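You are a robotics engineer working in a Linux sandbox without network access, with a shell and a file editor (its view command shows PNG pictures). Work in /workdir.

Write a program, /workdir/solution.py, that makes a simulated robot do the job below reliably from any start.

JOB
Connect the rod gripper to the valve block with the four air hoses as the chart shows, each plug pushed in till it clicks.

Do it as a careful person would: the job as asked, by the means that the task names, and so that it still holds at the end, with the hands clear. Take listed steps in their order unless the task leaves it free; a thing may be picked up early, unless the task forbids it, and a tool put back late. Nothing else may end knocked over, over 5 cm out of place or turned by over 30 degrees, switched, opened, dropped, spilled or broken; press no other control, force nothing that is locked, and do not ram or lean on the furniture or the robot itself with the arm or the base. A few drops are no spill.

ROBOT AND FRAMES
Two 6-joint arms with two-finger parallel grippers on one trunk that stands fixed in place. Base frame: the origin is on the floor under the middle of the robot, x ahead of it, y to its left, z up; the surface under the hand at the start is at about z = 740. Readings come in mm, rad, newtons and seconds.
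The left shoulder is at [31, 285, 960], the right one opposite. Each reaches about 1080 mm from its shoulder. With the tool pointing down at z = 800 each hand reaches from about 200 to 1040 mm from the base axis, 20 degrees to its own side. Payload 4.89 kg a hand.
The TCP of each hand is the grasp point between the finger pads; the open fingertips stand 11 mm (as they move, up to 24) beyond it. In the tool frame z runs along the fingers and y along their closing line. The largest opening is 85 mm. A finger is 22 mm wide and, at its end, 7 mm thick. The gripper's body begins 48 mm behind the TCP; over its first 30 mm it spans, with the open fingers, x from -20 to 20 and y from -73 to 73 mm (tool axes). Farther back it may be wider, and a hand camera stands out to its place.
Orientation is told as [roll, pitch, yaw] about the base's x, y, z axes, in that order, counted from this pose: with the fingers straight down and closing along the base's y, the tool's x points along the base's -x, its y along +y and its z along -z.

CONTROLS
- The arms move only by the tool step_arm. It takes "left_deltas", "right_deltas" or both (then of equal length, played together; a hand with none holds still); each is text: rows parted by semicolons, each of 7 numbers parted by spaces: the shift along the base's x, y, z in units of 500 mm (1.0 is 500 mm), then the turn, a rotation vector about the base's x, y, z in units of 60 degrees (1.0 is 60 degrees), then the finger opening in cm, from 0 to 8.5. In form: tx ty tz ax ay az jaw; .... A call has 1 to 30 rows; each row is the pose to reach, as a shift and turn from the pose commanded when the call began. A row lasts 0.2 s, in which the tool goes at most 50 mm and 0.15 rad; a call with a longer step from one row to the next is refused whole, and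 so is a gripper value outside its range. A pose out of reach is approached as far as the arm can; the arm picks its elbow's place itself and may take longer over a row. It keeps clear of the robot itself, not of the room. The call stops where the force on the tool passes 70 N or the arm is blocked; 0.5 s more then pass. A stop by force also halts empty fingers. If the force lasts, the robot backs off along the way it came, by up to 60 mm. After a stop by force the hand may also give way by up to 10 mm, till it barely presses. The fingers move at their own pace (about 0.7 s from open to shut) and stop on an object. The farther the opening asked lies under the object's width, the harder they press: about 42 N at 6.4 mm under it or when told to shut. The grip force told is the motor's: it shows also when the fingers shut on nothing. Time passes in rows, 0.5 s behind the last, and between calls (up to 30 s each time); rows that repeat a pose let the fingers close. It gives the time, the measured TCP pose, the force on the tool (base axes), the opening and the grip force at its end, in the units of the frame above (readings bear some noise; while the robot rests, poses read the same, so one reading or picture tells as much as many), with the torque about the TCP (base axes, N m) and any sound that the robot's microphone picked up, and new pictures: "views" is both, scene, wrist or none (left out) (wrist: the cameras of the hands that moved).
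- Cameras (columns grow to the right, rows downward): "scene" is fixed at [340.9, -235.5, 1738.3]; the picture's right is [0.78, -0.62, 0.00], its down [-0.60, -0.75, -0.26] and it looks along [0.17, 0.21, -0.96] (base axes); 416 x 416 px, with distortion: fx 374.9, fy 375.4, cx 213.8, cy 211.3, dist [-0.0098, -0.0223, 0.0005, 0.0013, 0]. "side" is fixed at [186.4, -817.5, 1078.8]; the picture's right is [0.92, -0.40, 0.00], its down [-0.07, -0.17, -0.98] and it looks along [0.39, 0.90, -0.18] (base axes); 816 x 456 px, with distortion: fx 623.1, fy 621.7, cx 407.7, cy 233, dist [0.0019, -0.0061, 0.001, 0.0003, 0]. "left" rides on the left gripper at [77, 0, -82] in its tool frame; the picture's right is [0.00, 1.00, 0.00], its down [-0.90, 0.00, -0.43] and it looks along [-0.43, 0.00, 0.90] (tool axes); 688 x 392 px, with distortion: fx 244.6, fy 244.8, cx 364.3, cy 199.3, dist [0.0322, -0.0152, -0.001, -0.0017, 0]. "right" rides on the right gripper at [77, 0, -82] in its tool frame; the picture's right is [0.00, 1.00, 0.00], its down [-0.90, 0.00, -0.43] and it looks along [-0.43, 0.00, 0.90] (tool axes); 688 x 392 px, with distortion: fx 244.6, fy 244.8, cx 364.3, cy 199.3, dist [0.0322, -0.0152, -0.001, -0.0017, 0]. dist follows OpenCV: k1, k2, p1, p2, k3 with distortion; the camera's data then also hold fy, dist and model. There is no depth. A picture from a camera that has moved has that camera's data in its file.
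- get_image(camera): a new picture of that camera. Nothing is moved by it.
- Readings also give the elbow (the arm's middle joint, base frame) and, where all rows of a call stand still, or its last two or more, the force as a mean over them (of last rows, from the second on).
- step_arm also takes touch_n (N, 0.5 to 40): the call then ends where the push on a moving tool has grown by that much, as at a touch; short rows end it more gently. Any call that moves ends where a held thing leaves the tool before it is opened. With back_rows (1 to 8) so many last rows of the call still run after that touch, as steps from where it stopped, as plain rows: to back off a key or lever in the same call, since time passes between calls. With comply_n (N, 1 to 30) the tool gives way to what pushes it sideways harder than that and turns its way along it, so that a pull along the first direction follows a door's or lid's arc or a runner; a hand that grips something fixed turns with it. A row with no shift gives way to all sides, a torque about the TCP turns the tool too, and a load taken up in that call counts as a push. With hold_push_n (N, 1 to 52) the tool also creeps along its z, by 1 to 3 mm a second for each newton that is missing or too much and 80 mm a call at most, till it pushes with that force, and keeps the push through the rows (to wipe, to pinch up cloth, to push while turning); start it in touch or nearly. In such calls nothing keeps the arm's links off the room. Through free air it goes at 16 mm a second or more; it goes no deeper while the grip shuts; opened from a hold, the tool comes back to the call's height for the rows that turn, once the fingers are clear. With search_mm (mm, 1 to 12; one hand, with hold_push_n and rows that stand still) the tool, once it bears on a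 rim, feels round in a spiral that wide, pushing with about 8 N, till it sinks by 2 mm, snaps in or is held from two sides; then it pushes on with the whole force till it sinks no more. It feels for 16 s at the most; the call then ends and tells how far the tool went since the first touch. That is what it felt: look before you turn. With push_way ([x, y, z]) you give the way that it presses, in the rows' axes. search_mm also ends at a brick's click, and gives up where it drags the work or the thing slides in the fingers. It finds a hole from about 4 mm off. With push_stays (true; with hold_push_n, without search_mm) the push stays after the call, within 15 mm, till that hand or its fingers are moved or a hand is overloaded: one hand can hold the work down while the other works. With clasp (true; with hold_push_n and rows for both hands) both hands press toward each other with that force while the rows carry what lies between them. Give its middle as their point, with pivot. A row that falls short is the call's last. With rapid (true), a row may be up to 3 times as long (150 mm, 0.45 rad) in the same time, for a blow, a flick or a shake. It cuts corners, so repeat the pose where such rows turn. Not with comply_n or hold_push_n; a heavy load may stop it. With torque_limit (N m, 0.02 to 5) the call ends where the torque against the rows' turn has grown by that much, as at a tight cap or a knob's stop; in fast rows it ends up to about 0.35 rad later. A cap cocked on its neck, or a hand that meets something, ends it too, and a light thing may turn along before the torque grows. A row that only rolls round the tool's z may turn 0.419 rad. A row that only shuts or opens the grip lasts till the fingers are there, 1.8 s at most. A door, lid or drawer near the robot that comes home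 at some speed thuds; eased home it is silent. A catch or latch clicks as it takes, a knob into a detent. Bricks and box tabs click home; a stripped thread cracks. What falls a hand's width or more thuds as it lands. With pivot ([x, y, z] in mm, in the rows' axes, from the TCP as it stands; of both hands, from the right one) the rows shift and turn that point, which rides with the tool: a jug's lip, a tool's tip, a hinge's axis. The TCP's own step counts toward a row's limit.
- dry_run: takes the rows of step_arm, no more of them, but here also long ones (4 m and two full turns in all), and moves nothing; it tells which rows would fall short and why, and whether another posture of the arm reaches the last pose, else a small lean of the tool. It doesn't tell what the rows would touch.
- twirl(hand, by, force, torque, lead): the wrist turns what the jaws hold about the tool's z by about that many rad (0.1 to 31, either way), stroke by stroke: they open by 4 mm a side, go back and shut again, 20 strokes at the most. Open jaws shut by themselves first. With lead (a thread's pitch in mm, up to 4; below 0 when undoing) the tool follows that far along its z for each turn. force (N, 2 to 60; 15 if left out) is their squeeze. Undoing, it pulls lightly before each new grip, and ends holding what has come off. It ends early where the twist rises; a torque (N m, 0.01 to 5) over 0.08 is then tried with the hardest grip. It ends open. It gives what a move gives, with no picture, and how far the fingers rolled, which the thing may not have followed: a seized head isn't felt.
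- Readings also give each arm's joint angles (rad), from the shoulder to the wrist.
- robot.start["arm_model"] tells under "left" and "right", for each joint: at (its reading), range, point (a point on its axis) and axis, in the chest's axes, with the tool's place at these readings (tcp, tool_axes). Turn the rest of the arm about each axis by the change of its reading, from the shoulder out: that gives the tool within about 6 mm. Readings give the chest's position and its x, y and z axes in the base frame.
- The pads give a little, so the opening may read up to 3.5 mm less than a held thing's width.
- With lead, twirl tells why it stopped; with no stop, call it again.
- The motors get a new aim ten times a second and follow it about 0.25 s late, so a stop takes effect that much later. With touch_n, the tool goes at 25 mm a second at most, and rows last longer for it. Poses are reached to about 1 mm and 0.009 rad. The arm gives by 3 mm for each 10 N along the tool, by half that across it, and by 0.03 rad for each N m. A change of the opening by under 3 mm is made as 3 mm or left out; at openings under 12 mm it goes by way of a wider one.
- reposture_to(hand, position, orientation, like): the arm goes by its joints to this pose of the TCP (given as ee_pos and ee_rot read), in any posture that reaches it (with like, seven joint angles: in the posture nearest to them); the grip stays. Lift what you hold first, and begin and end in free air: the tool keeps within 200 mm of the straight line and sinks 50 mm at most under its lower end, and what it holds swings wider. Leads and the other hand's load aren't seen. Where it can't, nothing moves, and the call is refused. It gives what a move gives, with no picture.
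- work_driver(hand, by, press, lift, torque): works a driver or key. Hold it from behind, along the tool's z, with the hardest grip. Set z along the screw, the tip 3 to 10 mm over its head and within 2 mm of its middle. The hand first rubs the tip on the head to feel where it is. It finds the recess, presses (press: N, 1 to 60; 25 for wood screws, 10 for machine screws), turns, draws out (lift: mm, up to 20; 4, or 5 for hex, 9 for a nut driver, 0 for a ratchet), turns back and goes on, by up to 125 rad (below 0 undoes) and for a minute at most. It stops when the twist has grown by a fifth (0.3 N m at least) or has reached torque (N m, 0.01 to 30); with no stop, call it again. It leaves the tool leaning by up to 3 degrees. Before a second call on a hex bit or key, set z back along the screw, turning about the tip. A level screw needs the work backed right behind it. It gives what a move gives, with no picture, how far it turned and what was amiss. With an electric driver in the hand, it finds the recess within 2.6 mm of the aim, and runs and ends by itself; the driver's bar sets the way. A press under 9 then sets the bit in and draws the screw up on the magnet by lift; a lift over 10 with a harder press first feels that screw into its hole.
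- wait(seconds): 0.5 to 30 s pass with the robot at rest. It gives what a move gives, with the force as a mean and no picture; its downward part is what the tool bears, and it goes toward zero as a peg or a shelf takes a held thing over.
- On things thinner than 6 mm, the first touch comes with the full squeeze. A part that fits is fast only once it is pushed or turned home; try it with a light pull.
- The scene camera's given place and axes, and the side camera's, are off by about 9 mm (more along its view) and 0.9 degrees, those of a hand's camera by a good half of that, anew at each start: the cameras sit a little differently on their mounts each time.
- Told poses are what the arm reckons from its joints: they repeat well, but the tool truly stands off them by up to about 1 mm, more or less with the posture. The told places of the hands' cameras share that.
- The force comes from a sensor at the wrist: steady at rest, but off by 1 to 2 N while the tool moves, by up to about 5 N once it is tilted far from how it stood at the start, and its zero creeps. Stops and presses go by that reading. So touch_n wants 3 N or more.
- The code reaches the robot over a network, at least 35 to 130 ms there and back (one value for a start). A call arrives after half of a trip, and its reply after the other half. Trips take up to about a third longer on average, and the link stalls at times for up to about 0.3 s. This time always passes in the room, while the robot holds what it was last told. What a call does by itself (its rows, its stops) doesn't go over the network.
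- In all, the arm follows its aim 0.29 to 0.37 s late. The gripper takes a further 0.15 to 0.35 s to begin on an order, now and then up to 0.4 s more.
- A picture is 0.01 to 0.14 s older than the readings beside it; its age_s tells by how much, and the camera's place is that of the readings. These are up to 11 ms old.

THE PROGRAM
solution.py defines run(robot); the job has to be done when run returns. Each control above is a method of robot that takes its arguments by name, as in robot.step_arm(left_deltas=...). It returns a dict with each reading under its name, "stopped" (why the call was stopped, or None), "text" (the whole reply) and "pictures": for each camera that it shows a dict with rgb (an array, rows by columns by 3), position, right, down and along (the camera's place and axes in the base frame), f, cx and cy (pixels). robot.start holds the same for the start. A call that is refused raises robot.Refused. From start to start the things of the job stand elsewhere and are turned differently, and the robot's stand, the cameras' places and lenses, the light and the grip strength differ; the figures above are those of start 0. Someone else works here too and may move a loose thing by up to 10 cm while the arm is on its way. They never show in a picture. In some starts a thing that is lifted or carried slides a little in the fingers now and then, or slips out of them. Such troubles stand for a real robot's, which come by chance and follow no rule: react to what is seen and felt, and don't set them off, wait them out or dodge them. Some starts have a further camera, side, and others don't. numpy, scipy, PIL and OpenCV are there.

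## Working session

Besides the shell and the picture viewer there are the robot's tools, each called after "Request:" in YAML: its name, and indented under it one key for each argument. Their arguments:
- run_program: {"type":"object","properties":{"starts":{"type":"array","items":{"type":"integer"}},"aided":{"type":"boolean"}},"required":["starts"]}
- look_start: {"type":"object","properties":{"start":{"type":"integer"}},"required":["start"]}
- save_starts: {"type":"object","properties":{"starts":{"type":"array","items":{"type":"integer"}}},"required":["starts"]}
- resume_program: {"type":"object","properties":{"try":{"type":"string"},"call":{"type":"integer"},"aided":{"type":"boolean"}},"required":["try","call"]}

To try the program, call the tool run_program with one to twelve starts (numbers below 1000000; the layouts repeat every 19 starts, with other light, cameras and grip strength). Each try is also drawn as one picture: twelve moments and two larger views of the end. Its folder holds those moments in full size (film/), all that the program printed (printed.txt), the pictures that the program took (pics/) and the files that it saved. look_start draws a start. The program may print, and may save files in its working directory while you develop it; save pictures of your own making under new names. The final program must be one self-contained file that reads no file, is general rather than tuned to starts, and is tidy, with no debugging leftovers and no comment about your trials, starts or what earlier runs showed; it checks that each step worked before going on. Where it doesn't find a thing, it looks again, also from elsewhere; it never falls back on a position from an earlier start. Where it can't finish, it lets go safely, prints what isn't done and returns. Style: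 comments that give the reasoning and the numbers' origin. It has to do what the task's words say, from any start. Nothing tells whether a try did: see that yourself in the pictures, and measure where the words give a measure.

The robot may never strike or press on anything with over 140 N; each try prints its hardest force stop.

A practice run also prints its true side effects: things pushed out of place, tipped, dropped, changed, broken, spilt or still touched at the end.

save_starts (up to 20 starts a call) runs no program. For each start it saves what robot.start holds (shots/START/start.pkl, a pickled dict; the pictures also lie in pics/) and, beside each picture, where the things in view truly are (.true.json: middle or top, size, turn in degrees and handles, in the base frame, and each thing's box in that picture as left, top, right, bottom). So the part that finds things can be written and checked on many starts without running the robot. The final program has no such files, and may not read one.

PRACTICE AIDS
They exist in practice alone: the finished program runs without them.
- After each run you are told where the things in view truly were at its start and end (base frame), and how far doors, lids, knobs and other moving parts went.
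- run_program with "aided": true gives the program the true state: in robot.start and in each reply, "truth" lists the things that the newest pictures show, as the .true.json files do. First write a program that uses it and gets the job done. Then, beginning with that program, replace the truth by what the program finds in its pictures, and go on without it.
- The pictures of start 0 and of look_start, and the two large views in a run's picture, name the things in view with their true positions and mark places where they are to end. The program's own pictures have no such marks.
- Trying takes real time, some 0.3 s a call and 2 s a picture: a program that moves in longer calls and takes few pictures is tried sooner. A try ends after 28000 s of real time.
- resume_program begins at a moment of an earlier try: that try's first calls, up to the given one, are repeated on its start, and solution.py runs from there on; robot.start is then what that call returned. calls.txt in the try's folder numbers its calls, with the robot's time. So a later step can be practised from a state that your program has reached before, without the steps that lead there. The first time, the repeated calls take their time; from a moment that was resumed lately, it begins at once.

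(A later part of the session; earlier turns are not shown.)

```bash
cd /workdir && wc -l src/*.py && cat src/work.py
```

```text
  272 src/base.py
   90 src/calib.py
   75 src/chart.py
   66 src/dev.py
   47 src/exp1.py
   64 src/exp2.py
   16 src/exp3.py
   28 src/exp4.py
   36 src/exp5.py
   52 src/exp6.py
   48 src/held.py
  241 src/hoses.py
   40 src/shapes.py
  706 src/work.py
 1781 total


# --------------------------------------------------------------------- the job
HIGH = TABLE + 190      # TCP height that clears the blocks' tops (152) with the fingertips
CARRY = TABLE + 92      # TCP height that takes the fingertips over seated plugs (52)
SEATED = 12.5           # the tip's depth in a port when it is home
STIFFNESS = 2.9         # N for each mm that the arm is held back


def camera_over(hand, point, yaw, tilt):
    """The hand's pose at travelling height with its camera right above `point`."""
    axes = tool_axes(yaw, tilt)
    return np.array([*(point - axes @ hand.camera[0])[:2], HIGH]), axes


def tangled(plugs):
    """Whether an examined hose lies under another or across itself. Lifted by both ends it would drag
    the other along, or carry its own second plug on its back."""
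    return any(plug.covers for plug in plugs) or (len(plugs) == 2 and leftmost(plugs, 0) is not leftmost(plugs, 170))


def leftmost(plugs, length):
    """Of a hose's two examined plugs the one whose hose lies on the left, so far behind them."""
    k = min(len(plugs[0].hose) - 1, len(plugs[1].hose) - 1, int(length / STRIDE))
    one, two = (plug.hose[k] for plug in plugs)
    return plugs[int(np.cross(heading(one[3]) + heading(two[3]), one[:3] - two[:3])[2] < 0)]


def lay_path(yaw, side, short):
    """The hand's poses that lay a hanging hose down as an open U, with its far plug at the origin; and that
    plug. The held end becomes the U's left (`side` 1) or right leg, and is held `short` behind its plug's grip."""
    # As (ahead, outward, height, tilt): the hose hangs 475 long and 60 behind the hand. Its far plug
    # touches down, is tipped over by a pull back, and stays within 10 mm while the hand opens the U.
    steps = np.array([(76, 28, 555, 35), (76, 28, 470, 35), (-50, 56, 350, 20), (-64, 108, 180, 7), (45, 205, 92, 7)], float)
    steps[:, 1:3] *= 1 - short / 520
    steps[3:, 0] -= [short / 2, short]
    frame = Plug([0, 0, TABLE], yaw)
    return ([(frame.point(ahead, side * outward) + height * UP, tool_axes(yaw, tilt))
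             for ahead, outward, height, tilt in steps], Plug([0, 0, LYING], yaw - side * 42))


class Job:
    def __init__(self, robot):
        self.arms = Arms(robot)
        self.blocks = {}        # hand: the block on its side
        self.labels = []        # the marks over each block's ports
        self.middle = None      # a Block midway between the two
        self.ports = {}         # colour: {hand: port index}
        self.seated = set()     # (colour, hand)
        self.missed = []        # places where the fingers came down in vain
        self.maps = []          # since the last overview
        self.laid = {colour: [] for colour in COLOURS}      # where hoses were laid out
        self.goes = dict.fromkeys(COLOURS, 0)

    # ------------------------------------------------------------- getting about
    def go(self, hand, at, axes=None, **options):
        return self.arms.move({hand: (at, axes)}, **options)

    def rise(self, hand, height):
        if hand.aim[0][2] < height - 5:
            self.go(hand, [*hand.aim[0][:2], height], step=12 if hand.holding else 45)

    def carry(self, goals):
        """Move hands that hold plugs; whether they got there. A carried hose may hook a seated one, whose
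        plugs come out at 12 N, while free carrying takes 3 N at most: so go by feel, and slacken such a pull."""
        if not self.seated:
            return not self.arms.move(goals, step=18)
        begun = {hand: hand.aim[0] for hand in goals}
        if not self.arms.move(goals, step=10, touch_n=6):
            return True
        self.note("hooked")
        self.arms.move({hand: (hand.at + (at - hand.at) * 40 / max(np.linalg.norm(at - hand.at), 40), None)
                        for hand, at in begun.items()}, step=10)
        return False

    def draw_back(self, hand):
        """Take a held plug to where it passes in front of the blocks and the seated plugs; whether it got there."""
        self.rise(hand, CARRY)
        excess = self.middle.local(hand.aim[0])[0] + 70
        return excess < 10 or self.carry({hand: (hand.aim[0] - excess * heading(self.middle.yaw), None)})

    def give_way(self, hand, at, axes, spare=0):
        """Take `hand` to its own side, so that the other hand can take this pose; whether it is out of the way.
        A nearly shut hand is 110 wide; its camera stands out by 105 and is 70 wide. 20 more keep them apart."""
        gap = max(55, hand.side * (axes @ [105, 0, -100])[1] + 35) + (75 if hand.holding else 170)
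        upright = tool_axes(self.middle.yaw, GRIP_TILT)
        if hand.side * (hand.aim[0][1] - at[1]) > gap + 105 * abs(hand.aim[1][1, 0]):
            return True
        if not hand.holding:
            self.rise(hand, HIGH)
        elif not self.draw_back(hand):
            return False
        place = hand.aim[0].copy()
        place[0] = min(place[0], self.middle.centre[0] - 60)
        place[1] = hand.side * max(hand.side * place[1], hand.side * at[1] + gap + 5 + spare)
        return self.carry({hand: (place, upright)}) if hand.holding else not self.go(hand, place, upright)

    def travel(self, hand, at, axes, spare=0):
        """Take an empty hand to a pose in free air, over everything on the way; whether it got there."""
        if not self.give_way(self.arms.other(hand), at, axes, spare):
            return False
        self.rise(hand, HIGH)
        if at[2] < HIGH and self.go(hand, [*at[:2], HIGH], axes):
            return False
        return not self.go(hand, at, axes, rest=2)

    def obstacles(self):
        """The blocks, the plugs seated in them, and the chart."""
        boxes = [solid for block in self.blocks.values() for solid in block_solids(block)]
        boxes.append(self.middle.point(*CHART_BOX.T))
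        for colour, hand in self.seated:
            boxes.append(self.port(colour, hand).point(*box([-31, 0], [-7, 7], [-7, 7]).T))
        return boxes

    def port(self, colour, hand):
        """The frame of that hose's port on that hand's side."""
        block = self.blocks[hand]
        return Block(block.port(self.ports[colour][hand]), block.yaw)

    def can_take(self, hand, at, axes, gap):
        return not touches(self.obstacles(), at, axes, gap) and hand.reaches(at, axes)

    # ------------------------------------------------------------------ looking
    def find_the_blocks(self):
        arms = self.arms
        first = {hand: View(arms.robot.start["pictures"][hand.name], (hand.at, hand.axes), hand.camera)
                 for hand in arms.hands}
        # Places about the middle of the arms' reach from which the whole table shows.
        for x, shift in ((400, 0), (430, 110), (430, -110), (330, 50), (520, -50)):
            arms.move({hand: ([x, shift + hand.side * 200, 1010], tool_axes(0, 30)) for hand in arms.hands}, rest=2)
            views = {hand: arms.look(hand) for hand in arms.hands}
            found = []
            for hand, view in views.items():
                hand.camera = roughly_mounted(hand.camera, [first[hand], view], hand.gap)
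                view.mount(hand.camera)
                found += find_blocks(view)
            found = [block for score, block in sorted(found, key=lambda entry: -entry[0]) if score > 0.09]
            found = found[:1] + [b for b in found if np.linalg.norm(b.centre - found[0].centre) > 150][:1]
            if len(found) == 2 and self.measure(sorted(found, key=lambda b: -b.centre[1]), views):
                return
        raise Trouble("the two blocks were not found")

    def measure(self, blocks, survey):
        """Each hand measures the block on its side, and its own camera with it."""
        arms = self.arms
        views = {hand: [survey[hand]] for hand in arms.hands}
        for inward, out, up, yaw, tilt in ((-110, 20, 120, 0, 35), (-60, 50, 70, -15, 35),
                                           (-75, 10, 60, 0, 20), (-130, 10, 75, 0, 30)):
            arms.move({hand: (block.point(inward, hand.side * out, up), tool_axes(block.yaw + hand.side * yaw, tilt))
                       for hand, block in zip(arms.hands, blocks)}, rest=2)
            for hand in arms.hands:
                views[hand].append(arms.look(hand))
        fits = [calibrate(hand.camera, views[hand], block, hand.gap) for hand, block in zip(arms.hands, blocks)]
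        if None in fits:
            return False
        for hand, (camera, block) in zip(arms.hands, fits):
            hand.camera, self.blocks[hand] = camera, block
        left, right = self.blocks.values()
        self.middle = Block((left.centre + right.centre) / 2, (left.yaw + right.yaw) / 2)
        self.labels = [port_labels(views[hand][1:], self.blocks[hand]) for hand in arms.hands]
        return all(labels is not None for labels in self.labels)

    def read_chart(self):
        """Look at the chart from below the fingers, till two views read alike."""
        arms = self.arms
        readings = []
        for inward, left, up, tilt in ((-10, 0, 345, 44), (-40, 80, 330, 50), (-40, -80, 330, 50), (10, 0, 310, 55)):
            arms.move({hand: (self.middle.point(inward, left + hand.side * 125, up), tool_axes(self.middle.yaw, tilt))
                       for hand in arms.hands}, rest=2)
            for hand in arms.hands:
                marks = chart_marks(arms.look(hand), self.middle)
                reading = None if marks is None else match_marks(marks, self.labels)
                if reading and reading in readings:
                    self.ports = {colour: dict(zip(arms.hands, ports)) for colour, ports in reading.items()}
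                    return
                readings.append(reading)
        raise Trouble("the chart could not be read")

    def ground(self, hand, centre, half):
        """A map from a new picture, with everything of known shape marked as hiding the table."""
        other = self.arms.other(hand)
        solids = gripper_solids(hand.at, hand.axes, hand.gap)[:4] + gripper_solids(other.at, other.axes, other.gap)
        solids += [h.from_tool(box([-35, 20], [-9, 9], [8, 35])) for h in self.arms.hands if h.holding]
        self.maps.append(Map(self.arms.look(hand), self.middle.point(*TABLE_TOP.T), solids + self.obstacles(), centre, half))
        return self.maps[-1]

    def room(self, colour):
        """A function that tells how far places are from all but that hose, by the newest maps that show them."""
        near, right = self.middle.point(*TABLE_TOP[0])[:2].round()
        grid = np.stack(np.broadcast_arrays(near + np.arange(480)[:, None], right + np.arange(1290), LYING), -1)
        taken = np.ones(grid.shape[:2], np.float32)
        for ground in self.maps:
            others = ground.taken([other for other in COLOURS if other != colour])
            taken = np.where(ground.value(ground.hidden, grid, 1) < 0.5, ground.value(others, grid), taken)
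        room = clearance(taken)
        return lambda points: pick(room, (points - grid[0, 0])[..., 1::-1], 0)

    def overview(self, inward=-80, left=0, spread=160):
        """The loose plugs by colour, examined as both hands see them from high up."""
        arms = self.arms
        self.maps = self.maps[-2:]
        for hand in arms.hands:
            self.rise(hand, HIGH)
            hand.jaw = 85
        arms.move({hand: (self.middle.point(inward, left + hand.side * spread, 195), tool_axes(self.middle.yaw, -20))
                   for hand in arms.hands}, rest=2)
        found = {colour: [] for colour in self.ports if self.loose(colour)}
        for hand in arms.hands:
            ground = self.ground(hand, hand.at, 420)
            for colour in found:
                for plug in ground.plugs[colour]:
                    # Of two sightings the one from more nearly above is the truer.
                    plug.score -= 2e-4 * np.linalg.norm((plug.centre - ground.eye)[:2])
                    found[colour].append(examine(ground, colour, plug))
        return {colour: distinct(plugs)[:self.loose(colour)] for colour, plugs in found.items()}

    def all_clear(self, colour, plugs):
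        return len(plugs) == self.loose(colour) and plugs[-1].score > CLEAR_FIT - 0.04

    def search(self, colour, seen):
        """The loose plugs of a hose, looked for from further places till they show clearly."""
        for place in ((-10, 0, 300), (-170, 0, 130), (-60, -130, 130), (-60, 130, 130)):
            if self.all_clear(colour, seen):
                break
            seen = distinct(seen + self.overview(*place)[colour])[:self.loose(colour)]
        return seen

    def map_over(self, hand, spot, wide):
        """The map from above a spot on a hose, by this hand if it can get there; or None.
        A `wide` one is from farther back, between open fingers."""
        # Leaning back shows the most of the hose, and leaning forward reaches farthest.
        for looking, tilt, back in ((hand, -12, 35 + 70 * wide), (hand, 8, 70 + 70 * wide),
                                    (self.arms.other(hand), -12, 35 + 70 * wide), (hand, -12, -30)):
            at, axes = camera_over(looking, spot.point(-back), np.clip(spot.yaw, -50, 50), tilt)
            if not looking.holding and looking.reaches(at, axes):
                looking.jaw = 85 if wide else 24
                arrived = self.travel(looking, at, axes, spare=55 if wide else 30)
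                return self.ground(looking, spot.point(-back), 230) if arrived else None
        return None

    def look_down(self, hand, colour, guess, wide=False):
        """The map from above a plug, where heights can't mislead, and the plug examined in it; or None."""
        for _ in range(3):
            ground = self.map_over(hand, guess, wide)
            if ground is None:
                return None
            def off(plug):
                return np.linalg.norm(plug.centre - guess.centre)
            # Nearness to the expected place tells the plug from its twin. There even a poor fit
            # will do, as of a plug under another hose; a bare table fits to 0.
            there = fit_plug(ground, colour, ground.unknown(colour), guess, [(3, 12), (1.2, 4)])
            plug = max(ground.plugs[colour] + [there], key=lambda p: p.score - 0.004 * min(off(p), 60))
            if (off(plug) < 8 and plug.score > 0.3) or (off(plug) < 80 and plug.score > CLEAR_FIT):
                return ground, examine(ground, colour, plug)
            if plug.score < 0.55:
                return None
            guess = plug
        return None

    def check_ports(self):
        """Look down on the ports. A plug that has clicked counts only while it stands home;
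        one that sticks in its port without being home is put in anew."""
< truncated lines 279-444 >
...ddle.
        above = [np.clip(x, 545, 620), hand.side * max(hand.side * y, -220), top], tool_axes(self.middle.yaw, 35 if short else 70)
        return all(hand.holding and self.carry({hand: pose}) for pose in (([x, y, max(lower, default=CARRY)], axes), above))

    def lay_out(self, hand, colour, side, short=0):
        """Hoist the held hose and lay it on open table, with the held end still in the hand; its far plug, or None."""
        cost, poses, far = self.plan_lay(hand, colour, side, short)
        self.laid[colour].append(far.centre * [1, 1, 0])
        self.note("lay", colour, hand.name, side, short, cost, far)
        inmost = min([hand.aim[0]] + [at for at, _ in poses], key=lambda at: hand.side * at[1])
        # 70 more than for a hand, since the hose swings out.
        if not (self.give_way(self.arms.other(hand), inmost - [0, hand.side * 70, 0], FINGERS_DOWN) and self.hoist(hand, short)):
            return None
        for k, pose in enumerate(poses):
            if hand.holding:
                self.go(hand, *pose, step=16, rest=0 if k else 5)
        self.note("laid", colour, far)
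        return far if hand.holding else None

    def open_up(self, colour, ends):
        """Pinch a hose neither of whose plugs can be grasped, and lay it out in the open."""
        for hand, plug in ends:
            seen = self.look_down(hand, colour, plug, wide=True)
            hold = seen and self.best_hold(colour, *seen)
            if hold:
                short, puller, at, axes, puller.jaw = hold
                self.note("pull", colour, puller.name, seen[1], round((short - 9.5) / STRIDE), puller.jaw, np.zeros(3))
                self.missed.append(at)
                if self.travel(puller, at + 30 * UP, axes) and self.pinch(puller, at, axes, 6):
                    if self.lay_out(puller, colour, hand.side, short):
                        self.set_down(puller)
                    elif puller.holding:
                        self.lay_down(puller, colour)
                    self.let_go(puller)
                    return

    def lay_down(self, hand, colour):
        """Put the held plug on open table close by, still in the fingers."""
        self.draw_back(hand)
        room, spots, plug = self.room(colour), self.spots(), Plug([0, 0, LYING], self.middle.yaw)
        at, axes = grip_pose(sleeve_of(plug))
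        way = (at + spots - hand.aim[0])[:, :2]
        cost = (8 * np.maximum(30 - room(plug.point([15, -5, -25])[:, None] + spots).min(0), 0)
                + 2 * np.maximum(15 - room(plug.point([-45, -65, -85])[:, None] + spots).min(0), 0)
                + 0.6 * np.linalg.norm(way, axis=1) + 0.4 * abs(way[:, 1])
                + 10 * self.astray(plug.centre + spots) + 20 * np.maximum(hand.overreach(at + spots, axes) + 5, 0))
        at = [*(at + spots[cost.argmin()])[:2], CARRY]
        if self.give_way(self.arms.other(hand), at, axes):
            self.carry({hand: (at, axes)})
        self.set_down(hand)

    def regrip(self, hand, colour):
        """Let the held plug lie straight on the table, and grip it anew before it can roll away."""
        self.lay_down(hand, colour)
        if hand.holding:
            sleeve = hand.from_tool(hand.tip) - (PLUG_HALF + GRIP_BACK) * heading(self.middle.yaw)
            hand.jaw = 22
            self.note("regrip")
            self.go(hand, hand.at + 2 * UP, rest=3)
            self.take(hand, Plug(sleeve, self.middle.yaw))

    def set_down(self, hand):
        # By feel, since a hose that is pressed onto the table keeps the kink.
        self.go(hand, [*hand.aim[0][:2], TABLE + TIP_DROP + 1], step=3, touch_n=4)

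    # --------------------------------------------------------------- plugging in
    def port_pose(self, hand, colour, offset, lean=0.0):
        """The hand's pose with the held plug's tip at `offset` (inward, left, up) from its port."""
        port = self.port(colour, hand)
        axes = tool_axes(port.yaw, GRIP_TILT + lean)
        return port.point(*offset) - axes @ hand.tip, axes

    def gauge(self, hand, colour):
        """Hold the plug just before its port and see how it lies in the pads, where it may have slid.
        Returns its pitch; None if it can't be put in like that."""
        port, up = self.port(colour, hand), 0.0
        for _ in range(3):
            self.go(hand, *self.port_pose(hand, colour, (-5, 0, up)), step=6, rest=2)
            view = self.arms.look(hand)
            edges = held_edges(view, port)
            # The nipple has to end within the hole, whose own rim is at -4.
            if edges is None or edges[0] < -2.6:
                up += -4.5 if edges is None else 4.5
                continue
            ahead, _, pitch = lie = held_lie(view, port, edges)
            hand.tip = held_points(*lie)[0]
            self.note("gauge", colour, hand, up, np.array(edges), lie)
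            # A plug goes in up to a pitch of 5, and the hand can lean back by 4.5 before it meets the valves.
            return pitch if -8 < pitch < 9.5 and abs(ahead) < 4.5 else None
        self.note("gauge", colour, hand, up, None)
        return None

    def insert(self, hand, colour, up, lean):
        """Push the held plug into its port; whether it clicked."""
        port, aside = self.port(colour, hand), np.array([0.0, up])
        def push(depth, aside, **options):
            self.go(hand, *self.port_pose(hand, colour, (depth, *aside), lean), **options)
            return port.local(hand.from_tool(hand.tip))[0]
        push(-4, aside, step=3, rest=2)
        self.note("before", colour, hand)
        zero, clicks = hand.force, self.arms.heard.count("snap")
        # Held back at the rim, this push ends at 20 N, which doesn't shift the plug in the pads.
        depth = push(7, aside, step=2, rest=2)
        self.note("entered", depth, hand.force - zero)
        for _ in range(3):
            # Deeper than 17 the pads meet the block.
            if not (hand.holding and 2.5 < depth < 17) or self.arms.heard.count("snap") > clicks:
                break
            # Yield to what presses from the side. The catch takes about 20 N, and the plug slides
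            # in the pads from 30 N on. The push bends the hand down by nearly 1 mm.
            aside += np.clip(port.local(port.centre + hand.force - zero)[1:] / STIFFNESS, -2.5, 2.5)
            depth = push(depth + 34 / STIFFNESS, aside + [0, 0.8], step=2, rest=2)
            self.note("pushed", lean, aside, depth, hand.force - zero, "snap" * (self.arms.heard.count("snap") > clicks))
        if self.arms.heard.count("snap") == clicks:
            push(-8, aside, step=4)
            return False
        self.seated.add((colour, hand))
        self.go(hand, hand.at, step=3)
        self.let_go(hand, back=10)
        return True

    def push_home(self, hand, colour, anyway):
        """Up to three tries at the port; whether the plug clicked. `anyway` also tries one that seems to lie badly."""
        self.go(hand, *self.port_pose(hand, colour, (-20, 0, 8)), step=15)
        # The port's funnel takes a tip that is 3 mm off; each new try is aimed a little differently.
        for up, nod in ((1, -1), (3, 2), (-1.5, -3)):
            pitch = self.gauge(hand, colour) if hand.holding else None
            if not hand.holding or (pitch is None and not anyway):
                break
            if self.insert(hand, colour, up, max(nod - (pitch or 0), -4.5)):
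                return True
        self.go(hand, *self.port_pose(hand, colour, (-20, 0, 8)), step=6)
        return False

    def plug_in(self, hand, colour):
        """Put the held plug into its port, with new grips if need be, or else back on the table."""
        for last in (False, False, True):
            if not (hand.holding and self.bring(hand, colour)) or self.push_home(hand, colour, anyway=last):
                break
            if hand.holding and not last:
                self.regrip(hand, colour)
        if hand.holding:
            self.lay_down(hand, colour)
            self.let_go(hand)

    def unplug(self, hand, colour, depth):
        """Draw out a plug that stands so deep in its port; whether the hand then holds it."""
        hand.tip, hand.jaw = held_points()[0], 24
        at, axes = self.port_pose(hand, colour, (depth, 0, 0))
        self.note("unplug", colour, hand.name)
        if (self.travel(hand, at + 25 * UP, axes) and not self.go(hand, at, step=3, touch_n=8)
                and self.shut(hand, at, axes, 2 * PLUG_RADIUS)):
            self.seated.discard((colour, hand))
            self.go(hand, *self.port_pose(hand, colour, (-15, 0, 0)), step=3)
        return hand.holding

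    def bring(self, hand, colour):
        """Carry the held plug to its port, with the other hand's beside it; whether it got there."""
        other = self.arms.other(hand)
        at, axes = self.port_pose(hand, colour, (-40, 0, 28))
        if not other.holding:
            return self.draw_back(hand) and self.give_way(other, at, axes) and self.carry({hand: (at, axes)})
        beside = self.port_pose(other, colour, (-40, 0, 28))[0]
        beside[1] = at[1] + other.side * max(other.side * (beside[1] - at[1]), 135)
        return self.draw_back(hand) and self.draw_back(other) and self.carry({hand: (at, axes), other: (beside, axes)})

    def share_out(self, colour, plugs):
        """Which hand takes which plug, the farther hand first: it then gives way toward the middle."""
        hands = [hand for hand in self.arms.hands if (colour, hand) not in self.seated]
        if len(plugs) == 1:
            return [(max(hands, key=lambda hand: hand.side * self.middle.local(plugs[0].centre)[1]), plugs[0])]
        # The ends may cross, so it is the hose's two sides that tell left from right; 170 back they are apart.
        ends = zip(hands, plugs if leftmost(plugs, 170) is plugs[0] else plugs[::-1])
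        return sorted(ends, key=lambda end: end[0].side * self.middle.local(end[1].centre)[1])

    def hoisting(self, colour, hand, plug):
        """How much trouble it promises to hoist a hose by this end."""
        return self.plan_lay(hand, colour, hand.side)[0] + 200 * (not self.takeable(hand, plug))

    def get_hold(self, colour, plugs):
        """Take both ends of a hose that lies free, or else the one that is best for hoisting it."""
        ends = self.share_out(colour, plugs) if plugs else []
        fast = [hand for hand in self.arms.hands if (colour, hand) in self.seated]
        if fast:
            # Where the loose end keeps failing, the hose is drawn out by its seated one.
            if not (ends and not tangled(plugs) and self.goes[colour] % 3 and self.fetch(ends[0][0], colour, ends[0][1])):
                self.unplug(fast[0], colour, SEATED)
            return
        if tangled(plugs):
            ends.sort(key=lambda end: self.hoisting(colour, *end))
        # The first end comes up again, in case it has slipped out or come free meanwhile.
        for hand, plug in ends + ends[:1]:
            if self.fetch(hand, colour, plug) and tangled(plugs):
                break
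        if not self.holders():
            self.open_up(colour, ends if self.goes[colour] % 2 else ends[::-1])

    def holders(self):
        return [hand for hand in self.arms.hands if hand.holding]

    def connect(self, colour):
        """Put a hose that is held into its ports. Both ends are in hand before the first goes in,
        since a hose that is fast at one end springs with the other toward the block."""
        for _ in range(3):
            holders = self.holders()
            if 0 < len(holders) < self.loose(colour):
                far = self.lay_out(holders[0], colour, holders[0].side)
                if far is None:
                    break
                self.fetch(self.arms.other(holders[0]), colour, far)
            # The hoisted end goes first, as it may need a new grip.
            for hand in sorted(self.holders(), key=lambda hand: hand not in holders):
                if len(self.holders()) == self.loose(colour):
                    self.plug_in(hand, colour)
        for hand in self.holders():
            self.lay_down(hand, colour)
            self.let_go(hand)

    def loose(self, colour):
        return sum((colour, hand) not in self.seated for hand in self.arms.hands)

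    def delay(self, colour, plugs):
        """The lower, the sooner a hose's turn: a half-done one first, then those in front of the ports,
        before seated ones hang over them, but none before a loose one that lies on it."""
        delay = 90 * self.goes[colour] - 400 * (self.loose(colour) == 1)
        if not self.all_clear(colour, plugs):
            return delay + 450
        ends = self.share_out(colour, plugs)
        if len(ends) == 2 and (tangled(plugs) or not all(self.takeable(*end) for end in ends)):
            delay += min(250, *(self.hoisting(colour, *end) for end in ends))
        under = any(self.loose(other) == 2 for plug in plugs for other, _ in plug.covers)
        return delay + 300 * under + abs(np.mean([self.middle.local(plug.centre)[1] for plug in plugs]))

    def work(self):
        self.find_the_blocks()
        self.read_chart()
        for _ in range(30):
            found = self.overview()
            delays = {colour: self.delay(colour, plugs) for colour, plugs in found.items()}
            colour = min(delays, key=delays.get)
            plugs = self.search(colour, found[colour])
            self.note("hose", colour, *plugs, tangled(plugs), {c[:3]: round(d) for c, d in delays.items()})
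            doubtful = not self.all_clear(colour, plugs)
            self.goes[colour] += 1
            self.get_hold(colour, plugs)
            self.connect(colour)
            # A plug that comes out of its port pops, and one that isn't on the table may stick in it.
            if doubtful or "pop" in self.arms.heard or not self.undone():
                self.check_ports()
            if not self.undone():
                return

    def undone(self):
        return [f"the {colour} hose at the {name}" for colour in COLOURS
                for hand, name in zip(self.arms.hands, ("left block", "right block")) if (colour, hand) not in self.seated]

    def stand_clear(self):
        """Put down what is still held, and take the hands up and back."""
        for hand in self.arms.hands:
            if hand.holding:
                self.set_down(hand)
                self.let_go(hand)
            self.rise(hand, HIGH)
        if self.middle:
            self.arms.move({hand: (self.middle.point(-170, hand.side * 220, 240), tool_axes(self.middle.yaw, 0))
                            for hand in self.arms.hands})

    def note(self, *args):
        pass


def run(robot):
    job = Job(robot)
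    try:
        job.work()
    except (Trouble, robot.Refused) as trouble:
        print("Stopped:", trouble)
    job.stand_clear()
    print("Not connected: " + ", ".join(job.undone()) if job.undone() else "All four hoses are connected.")
```

```bash
cd /workdir && cat src/base.py src/dev.py && cat build.sh && cat st.py
```

```text
import functools
import itertools

import cv2
import numpy as np
from scipy import ndimage, optimize
from scipy.spatial.transform import Rotation

# ---------------------------------------------------------------- sizes (mm)
TABLE = 740.0           # from the job sheet; every pick feels for the real height
PORT_HEIGHT = 45.0      # port axes over the table, measured in the hand cameras
PORT_PITCH = 38.0       # between neighbouring ports of a block
REACH = 795.0           # upper arm and forearm are 817 together; a straight elbow has no force
UP = np.array([0.0, 0.0, 1.0])
FINGERS_DOWN = np.diag([-1.0, 1.0, -1.0])


class Trouble(Exception):
    """A step failed in a way that ends the work."""


def heading(yaw):
    """Level unit vector; angles are in degrees throughout."""
    return np.array([np.cos(np.radians(yaw)), np.sin(np.radians(yaw)), 0.0])


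def tool_axes(yaw, tilt, roll=0.0):
    """Fingers down, tilted `tilt` toward `yaw`, and rolled about that heading."""
    turn = Rotation.from_euler("yxz", [-tilt, roll, yaw], degrees=True)
    return turn.as_matrix() @ FINGERS_DOWN


# -------------------------------------------------------------------- pictures
class View:
    """A hand camera's picture, with the pose that the tool had. The camera's
    pose follows from the tool's, so that what is seen is true to the fingers."""

    def __init__(self, picture, tool, camera):
        # The grey room (the brighter half) and the dark fingers (the darkest tenth)
        # show the camera's colour cast; they are mapped to 1 and 0.2 in every channel.
        raw = picture["rgb"].astype(np.float32)
        light = raw.sum(2)
        grey = np.median(raw[light >= np.median(light)], axis=0)
        dark = np.median(raw[light <= np.percentile(light, 10)], axis=0)
        self.rgb = np.maximum(0.2 + 0.8 * (raw - dark) / np.maximum(grey - dark, 1), 0.02)
        self.focal = np.array([picture["f"], picture.get("fy", picture["f"])])
        self.centre = np.array([picture["cx"], picture["cy"]])
        self.dist = np.array(picture.get("dist", np.zeros(5)), float)
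        self.tool = tool
        self.mount(camera)

    def mount(self, camera):
        """`camera` is its (place, axes) in the tool's frame."""
        self.at, self.axes = self.from_tool(camera[0]), self.tool[1] @ camera[1]

    def from_tool(self, points):
        return self.tool[0] + np.asarray(points) @ self.tool[1].T

    def project(self, points):
        q = (np.asarray(points) - self.at) @ self.axes
        depth = np.maximum(q[..., 2], 1e-3)
        x, y = np.clip(q[..., 0] / depth, -9, 9), np.clip(q[..., 1] / depth, -9, 9)
        k1, k2, p1, p2, k3 = self.dist
        # The lens polynomial only holds within the picture (r^2 < 3.2).
        r2 = np.minimum(x * x + y * y, 3.2)
        gain = 1 + r2 * (k1 + r2 * (k2 + r2 * k3))
        bent = np.stack([x * gain + 2 * p1 * x * y + p2 * (r2 + 2 * x * x),
                         y * gain + 2 * p2 * x * y + p1 * (r2 + 2 * y * y)], -1)
        return bent * self.focal + self.centre

    def rays(self, pixels):
        matrix = np.array([[self.focal[0], 0, self.centre[0]],
                           [0, self.focal[1], self.centre[1]], [0, 0, 1]])
        flat = cv2.undistortPoints(np.reshape(pixels, (-1, 1, 2)).astype(float), matrix, self.dist)[:, 0]
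        return np.column_stack([flat, np.ones(len(flat))]) @ self.axes.T

    def sample(self, image, points, outside=np.nan):
        """Values of `image` (laid out like the picture) at points in space."""
        return pick(image, self.project(points), outside)


def pick(image, pixels, outside=np.nan):
    """Bilinear samples of a float32 image at (column, row) places."""
    flat = pixels.reshape(-1, 2).astype(np.float32)
    wide = np.pad(flat, ((0, -len(flat) % 1024), (0, 0))).reshape(-1, 1024, 2)
    got = cv2.remap(image, wide, None, cv2.INTER_LINEAR, borderValue=(outside,) * 4)
    return got.reshape((-1,) + image.shape[2:])[:len(flat)].reshape(pixels.shape[:-1] + image.shape[2:])


# ------------------------------------------------------------------------ arms
class Hand:
    def __init__(self, name, side, start):
        self.name, self.side = name, side
        self.read(start)
        self.aim = (self.at, self.axes)
        self.jaw = min(85.0, self.gap)
        self.tip = None         # of the held plug, in the tool's frame
        self.shoulder = start["chest position"] + np.dot(start["arm_model"][name]["point"][0], start["chest axes"])
        told = start["pictures"][name]
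        self.camera = (self.axes.T @ (told["position"] - self.at),
                       self.axes.T @ np.column_stack([told[k] for k in ("right", "down", "along")]))

    def read(self, reply):
        self.at = np.array(reply[self.name + "_ee_pos"], float)
        self.axes = Rotation.from_euler("xyz", reply[self.name + "_ee_rot"]).as_matrix() @ FINGERS_DOWN
        self.gap = reply[self.name + "_finger_gap"]
        self.force = np.array(reply.get(self.name + "_mean force", reply[self.name + "_ft_force"]), float)

    @property
    def holding(self):
        return self.jaw == 0 and self.gap > 3

    def from_tool(self, points):
        return self.at + np.asarray(points) @ self.axes.T

    def overreach(self, at, axes):
        """How far such poses lie outside the arm's room; under 0 within it."""
        # By the arm's model the wrist lies 242 behind the TCP, 133 beside the arm's plane and 100 beyond the forearm.
        tool = np.asarray(at) - self.shoulder
        wrist = tool - 242 * axes[:, 2]
        tool_out, wrist_out = (np.linalg.norm(place[..., :2], axis=-1) for place in (tool, wrist))
        stretch = np.hypot(np.sqrt(np.maximum(wrist_out ** 2 - 133 ** 2, 0)) - 100, wrist[..., 2])
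        # The other limits are from dry runs: the arm's own shoulder, the trunk, and the other arm.
        return np.max([stretch - REACH, np.where(tool[..., 2] < -100, 310, 250) - tool_out, 235 - wrist_out,
                       145 + 55 * abs(axes[1, 0]) - tool[..., 0],
                       tool @ heading(-self.side * (66 + 90)), wrist @ heading(-self.side * (72 + 90))], axis=0)

    def reaches(self, at, axes):
        # The wrist rolls 175 degrees either way from the arm's plane, which lies up to 15 outside the bearing.
        x, y, _ = at - self.shoulder
        roll = np.degrees(np.arctan2(-axes[1, 0], -axes[0, 0]) - np.arctan2(y, x))
        return self.overreach(at, axes) < 0 and abs(roll - 12 * self.side) < 160

    def rows(self, at, axes, count, rest):
        shift = (at - self.aim[0]) / 500
        turn = Rotation.from_matrix(axes @ self.aim[1].T).as_rotvec(degrees=True) / 60
        parts = [k / count for k in range(1, count + 1)] + [1.0] * rest
        return ";".join(" ".join("%.5f" % v for v in (*shift * p, *turn * p, self.jaw / 10)) for p in parts)


class Arms:
    """Straight moves to absolute poses. Rows count from the commanded pose,
    which is tracked here so that small following errors don't add up."""

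    def __init__(self, robot):
        self.robot = robot
        self.left, self.right = Hand("left", 1, robot.start), Hand("right", -1, robot.start)
        self.hands = (self.left, self.right)
        self.heard = ""

    def move(self, goals, step=45.0, rest=0, **options):
        """Take each hand in `goals` to its (place, axes); returns why it stopped, or None."""
        goals = {h: (np.array(at, float), h.aim[1] if axes is None else axes) for h, (at, axes) in goals.items()}
        count = 1
        for hand, (at, axes) in goals.items():
            turn = Rotation.from_matrix(axes @ hand.aim[1].T).magnitude()
            count = max(count, int(np.linalg.norm(at - hand.aim[0]) / step) + 1, int(turn / 0.14) + 1)
        count = min(count, 30 - rest)
        reply = self.robot.step_arm(**{h.name + "_deltas": h.rows(*goal, count, rest)
                                       for h, goal in goals.items()}, **options)
        self.heard += reply.get("heard") or ""
        for hand in self.hands:
            hand.read(reply)
        stopped = reply["stopped"]
        for hand, (at, axes) in goals.items():
            # After a stop, or at the end of its reach, the arm counts on from where it is.
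            # Under load it gives by 0.3 mm for each newton, which is no falling short.
            short = (np.linalg.norm(hand.at - at) > 8 + 0.4 * np.linalg.norm(hand.force)
                     or Rotation.from_matrix(axes @ hand.axes.T).magnitude() > 0.1)
            hand.aim = (hand.at, hand.axes) if reply["stopped"] or short else (at, axes)
            stopped = stopped or ("fell short" if short else None)
        if "left the tool" in (stopped or ""):
            # The way is still free; who needs the thing finds the hand empty.
            return self.move(goals, step=step, rest=rest, **options)
        return stopped

    def other(self, hand):
        return self.right if hand is self.left else self.left

    def look(self, hand):
        reply = self.robot.get_image(camera=hand.name)
        self.heard += reply.get("heard") or ""
        return View(reply["pictures"][hand.name], (hand.at, hand.axes), hand.camera)


# ---------------------------------------------------------------------- blocks
class Block:
    """A row of four ports. `centre` lies on the face, `yaw` points into it;
    ports count from the robot's left."""

    def __init__(self, centre, yaw):
        self.centre, self.yaw = np.array(centre, float), float(yaw)

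    def point(self, inward, left, up):
        inward, left, up = (np.asarray(v, float)[..., None] for v in (inward, left, up))
        return self.centre + inward * heading(self.yaw) + left * heading(self.yaw + 90) + up * UP

    def local(self, points):
        return (points - self.centre) @ np.column_stack([heading(self.yaw), heading(self.yaw + 90), UP])

    def port(self, index):
        return self.point(0, (1.5 - index) * PORT_PITCH, 0)


def port_likeness(view, image, places):
    """How much each place looks like a port that faces the robot: a dark hole
    (radius 4) in a grey field, within a closed brass ring (radius 9)."""
    turn = np.radians(np.arange(0, 360, 45))
    circle = np.column_stack([0 * turn, np.cos(turn), np.sin(turn)])
    hole, ring, field = (view.sample(image, places[..., None, :] + r * circle) for r in (1.5, 9.0, 13.5))
    light = field[..., 0].mean(-1) + 0.02
    brass = ((ring[..., 0] - ring[..., 2]) - (field[..., 0] - field[..., 2])) / light[..., None]
    dark = np.minimum(ring[..., 0], field[..., 0]).min(-1) / light - hole[..., 0].mean(-1) / light
    return np.nan_to_num(np.sqrt(np.maximum(np.sort(brass, -1)[..., 1], 0) * np.maximum(dark, 0)))


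def find_blocks(view):
    """Rows of four ports in a view, as (score, block), the best two."""
    cell = 1.5
    xs, ys = np.arange(450, 950, cell), np.arange(-500, 600, cell)
    image = cv2.GaussianBlur(view.rgb, (0, 0), 0.5)
    grid = np.stack(np.broadcast_arrays(xs[:, None], ys, TABLE + PORT_HEIGHT), -1)
    # Only places with some brass nearby are worth the full test.
    warm = cv2.dilate(image[..., 0] - image[..., 2], np.ones((21, 21)))
    worth = view.sample(warm, grid, 0) > 0.08
    like = np.zeros(worth.shape, np.float32)
    like[worth] = port_likeness(view, image, grid[worth])
    like = cv2.dilate(like, np.ones((3, 3)))
    yaws = np.arange(-30, 30.1, 1.5)
    scores = []
    for yaw in yaws:
        four = np.array([ndimage.shift(like, np.round((k - 1.5) * PORT_PITCH / cell * heading(yaw + 90)[:2]), order=0)
                         for k in range(4)])
        scores.append(cv2.blur(four.min(0) + four.mean(0), (3, 3)) / 2)
    scores = np.array(scores)
    found = []
    for _ in range(2):
        k, i, j = np.unravel_index(scores.argmax(), scores.shape)
        found.append((float(scores[k, i, j]), Block(grid[i, j], yaws[k])))
        scores[:, np.linalg.norm(grid - grid[i, j], axis=-1) < 4 * PORT_PITCH] = 0
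    return found


def port_pixel(view, block, index, reach):
    """Where the picture shows a port's hole, within `reach` mm of where it is expected; or None."""
    cell = 0.25
    def square(half):
        return np.meshgrid(*[np.arange(-half, half + cell / 2, cell)] * 2)
    left, up = square(12 + reach)
    middle = (1.5 - index) * PORT_PITCH
    patch = view.sample(view.rgb, block.point(0, middle + left, up))
    if np.isnan(patch).any():
        return None
    # In red light brass is as bright as the face, which leaves only the flat hole;
    # the raised ring would shift with the angle of view.
    radius = np.hypot(*square(12))
    hole = cv2.GaussianBlur((radius > 4).astype(np.float32), (0, 0), 0.5 / cell)
    ring = cv2.GaussianBlur((abs(radius - 9) < 1.55).astype(np.float32), (0, 0), 0.5 / cell)
    inner = slice(int(5 / cell), -int(5 / cell))
    holes = cv2.matchTemplate(patch[inner, inner, 0].copy(), hole[inner, inner].copy(), cv2.TM_CCOEFF_NORMED)
    rings = cv2.matchTemplate(patch[..., 0] - patch[..., 2], ring, cv2.TM_CCOEFF_NORMED)
    i, j = np.unravel_index(np.where(rings > 0.45, holes, 0).argmax(), holes.shape)
    if holes[i, j] < 0.8 or rings[i, j] <= 0.45 or not (0 < i < len(holes) - 1 and 0 < j < len(holes) - 1):
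        return None
    up, left = (np.array([i + peak(holes[i - 1:i + 2, j]), j + peak(holes[i, j - 1:j + 2])]) * cell - reach)
    return view.project(block.point(0, middle + left, up))


def peak(three):
    """Offset of the top of the parabola through three neighbouring values."""
    a, b, c = three
    return float(np.clip(0.5 * (a - c) / min(a - 2 * b + c, -1e-9), -1, 1))


# ---- development logging (not part of the final program)
import pickle, sys, traceback
DEV_TIME = 800
LOG = dict(views=[], moves=[], notes=[])
_look, _move, _run = Arms.look, Arms.move, run
def _who():
    return [f.name for f in traceback.extract_stack() if f.name in Job.__dict__][-3:]
class _Spy:
    def __init__(s, r): s.r = r; s.n = 0; s.last = None; s.capped = False
    def __getattr__(s, k):
        a = getattr(s.r, k)
        if k in ("step_arm", "get_image", "dry_run", "wait"):
            def f(**kw):
                s.n += 1
                if s.last and s.last.get('time', 0) > DEV_TIME and not s.capped:
                    s.capped = True; raise Trouble('dev cap')
                s.last = a(**kw); return s.last
            return f
        return a
def look(self, hand):
    v = _look(self, hand); r = self.robot.last; p = r["pictures"][hand.name]
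    pic = {k: x for k, x in p.items() if k != "rgb"}; pic["png"] = cv2.imencode(".png", p["rgb"])[1]
    o = self.other(hand)
    LOG["views"].append(dict(n=self.robot.n, who=_who(), cam=hand.name, pic=pic, tool=(hand.at, hand.axes), camera=hand.camera, gap=hand.gap,
                             truth=r.get("truth"), holding=hand.holding, other=(o.at, o.axes, o.gap, o.holding),
                             seated=[(c, h.name) for c, h in JOB.seated], blocks=[(b.centre, b.yaw) for b in JOB.blocks.values()]))
    return v
def move(self, goals, **kw):
    s = _move(self, goals, **kw); r = self.robot.last
    LOG["moves"].append(dict(n=self.robot.n, who=_who(), stopped=s, heard=r.get("heard"), kw=kw, t=r["time"],
        hands={h.name: (np.array(g[0], float), h.at, h.force, h.gap) for h, g in goals.items()}))
    if (s and "touch_n" not in kw) or (r.get("heard") and r.get("heard") != "snap"):
        LOG["notes"].append(f"{self.robot.n} !! {_who()} stopped {s} heard {r.get('heard')}")
    return s
def note(self, tag, *a):
    def f(x):
        if isinstance(x, Plug): return "(%.1f %.1f %.0f s%.2f)" % (*x.centre[:2], x.yaw, x.score)
        if isinstance(x, Hand):
            self.arms.look(x); LOG["views"][-1]["tip"] = x.tip; LOG["views"][-1]["tag"] = tag
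            T = [t for t in self.arms.robot.last.get("truth") or [] if "plug" in t["name"]]
            if not T: return x.name
            tip = x.from_tool(x.tip); fw = -x.axes[:, 0] * [1, 1, 0]; fw /= np.linalg.norm(fw)
            t = min(T, key=lambda t: np.linalg.norm(tip - 21 * fw - t["centre"])); p = np.radians(t["tilt"] - 90)
            d = t["centre"] + 21 * (np.cos(p) * fw + np.sin(p) * UP) - tip
            return "%s tiperr[%.1f %.1f] pitch %d" % (x.name, d @ fw, d[2], t["tilt"] - 90)
        if isinstance(x, (float, np.floating)): return "%.2f" % x
        if isinstance(x, np.ndarray): return str(np.round(x, 1).tolist())
        return str(x)
    if tag == "laid":
        T = [t for t in self.arms.robot.get_image(camera="scene").get("truth") or [] if "plug" in t["name"] and a[0] in t["name"]]
        side = self._side; fr = Block(a[1].centre, a[1].yaw + side * 42)
        a = list(a) + [np.array(fr.local(np.array(t["centre"])) * [1, side, 1]).round() for t in T]
    if tag == "lay": self._side = a[2]
    LOG["notes"].append(" ".join([str(self.arms.robot.n), "t%.0f" % LOG["moves"][-1]["t"], tag] + [f(x) for x in a]))
_init = Job.__init__
def init(self, robot):
    global JOB
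    JOB = self; _init(self, robot)
Arms.look, Arms.move, Job.note, Job.__init__ = look, move, note, init
def run(robot):
    try:
        _run(_Spy(robot))
    finally:
        pickle.dump(LOG, open("log.pkl", "wb")); open("notes.txt", "w").write("\n".join(LOG["notes"]) + "\n")
#!/bin/sh
cd /workdir; cat src/base.py src/calib.py src/hoses.py src/chart.py src/shapes.py src/held.py src/work.py > solution.py
[ "$1" = dev ] && cat src/dev.py >> solution.py
python3 -m pyflakes solution.py 2>/dev/null || python3 -m py_compile solution.py
import sys,re,glob,collections
r=sys.argv[1]
for d in sorted(glob.glob(f'runs/{int(r):03d}_start*'),key=lambda d:int(d.split('start')[1])):
    N=open(d+'/notes.txt').read().splitlines()
    seq=''
    for l in N:
        w=l.split()
        if len(w)<3: continue
        if w[1]=='!!': seq+='!' if 'left the tool' not in l else 'S'; continue
        k=w[2]
        if k=='hose': seq+=' '+w[3][:3].upper()+':'
        elif k=='pushed': seq+='+' if 'snap' in l else 'j'
        else: seq+=dict(plug='.',hover='h',held='G',missed='x',pull='P',before='i',entered='',port='',hooked='H',gauge='g',regrip='R',unplug='U',lay='L',laid='').get(k,'?')
    print(d.split('start')[1],seq)
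```

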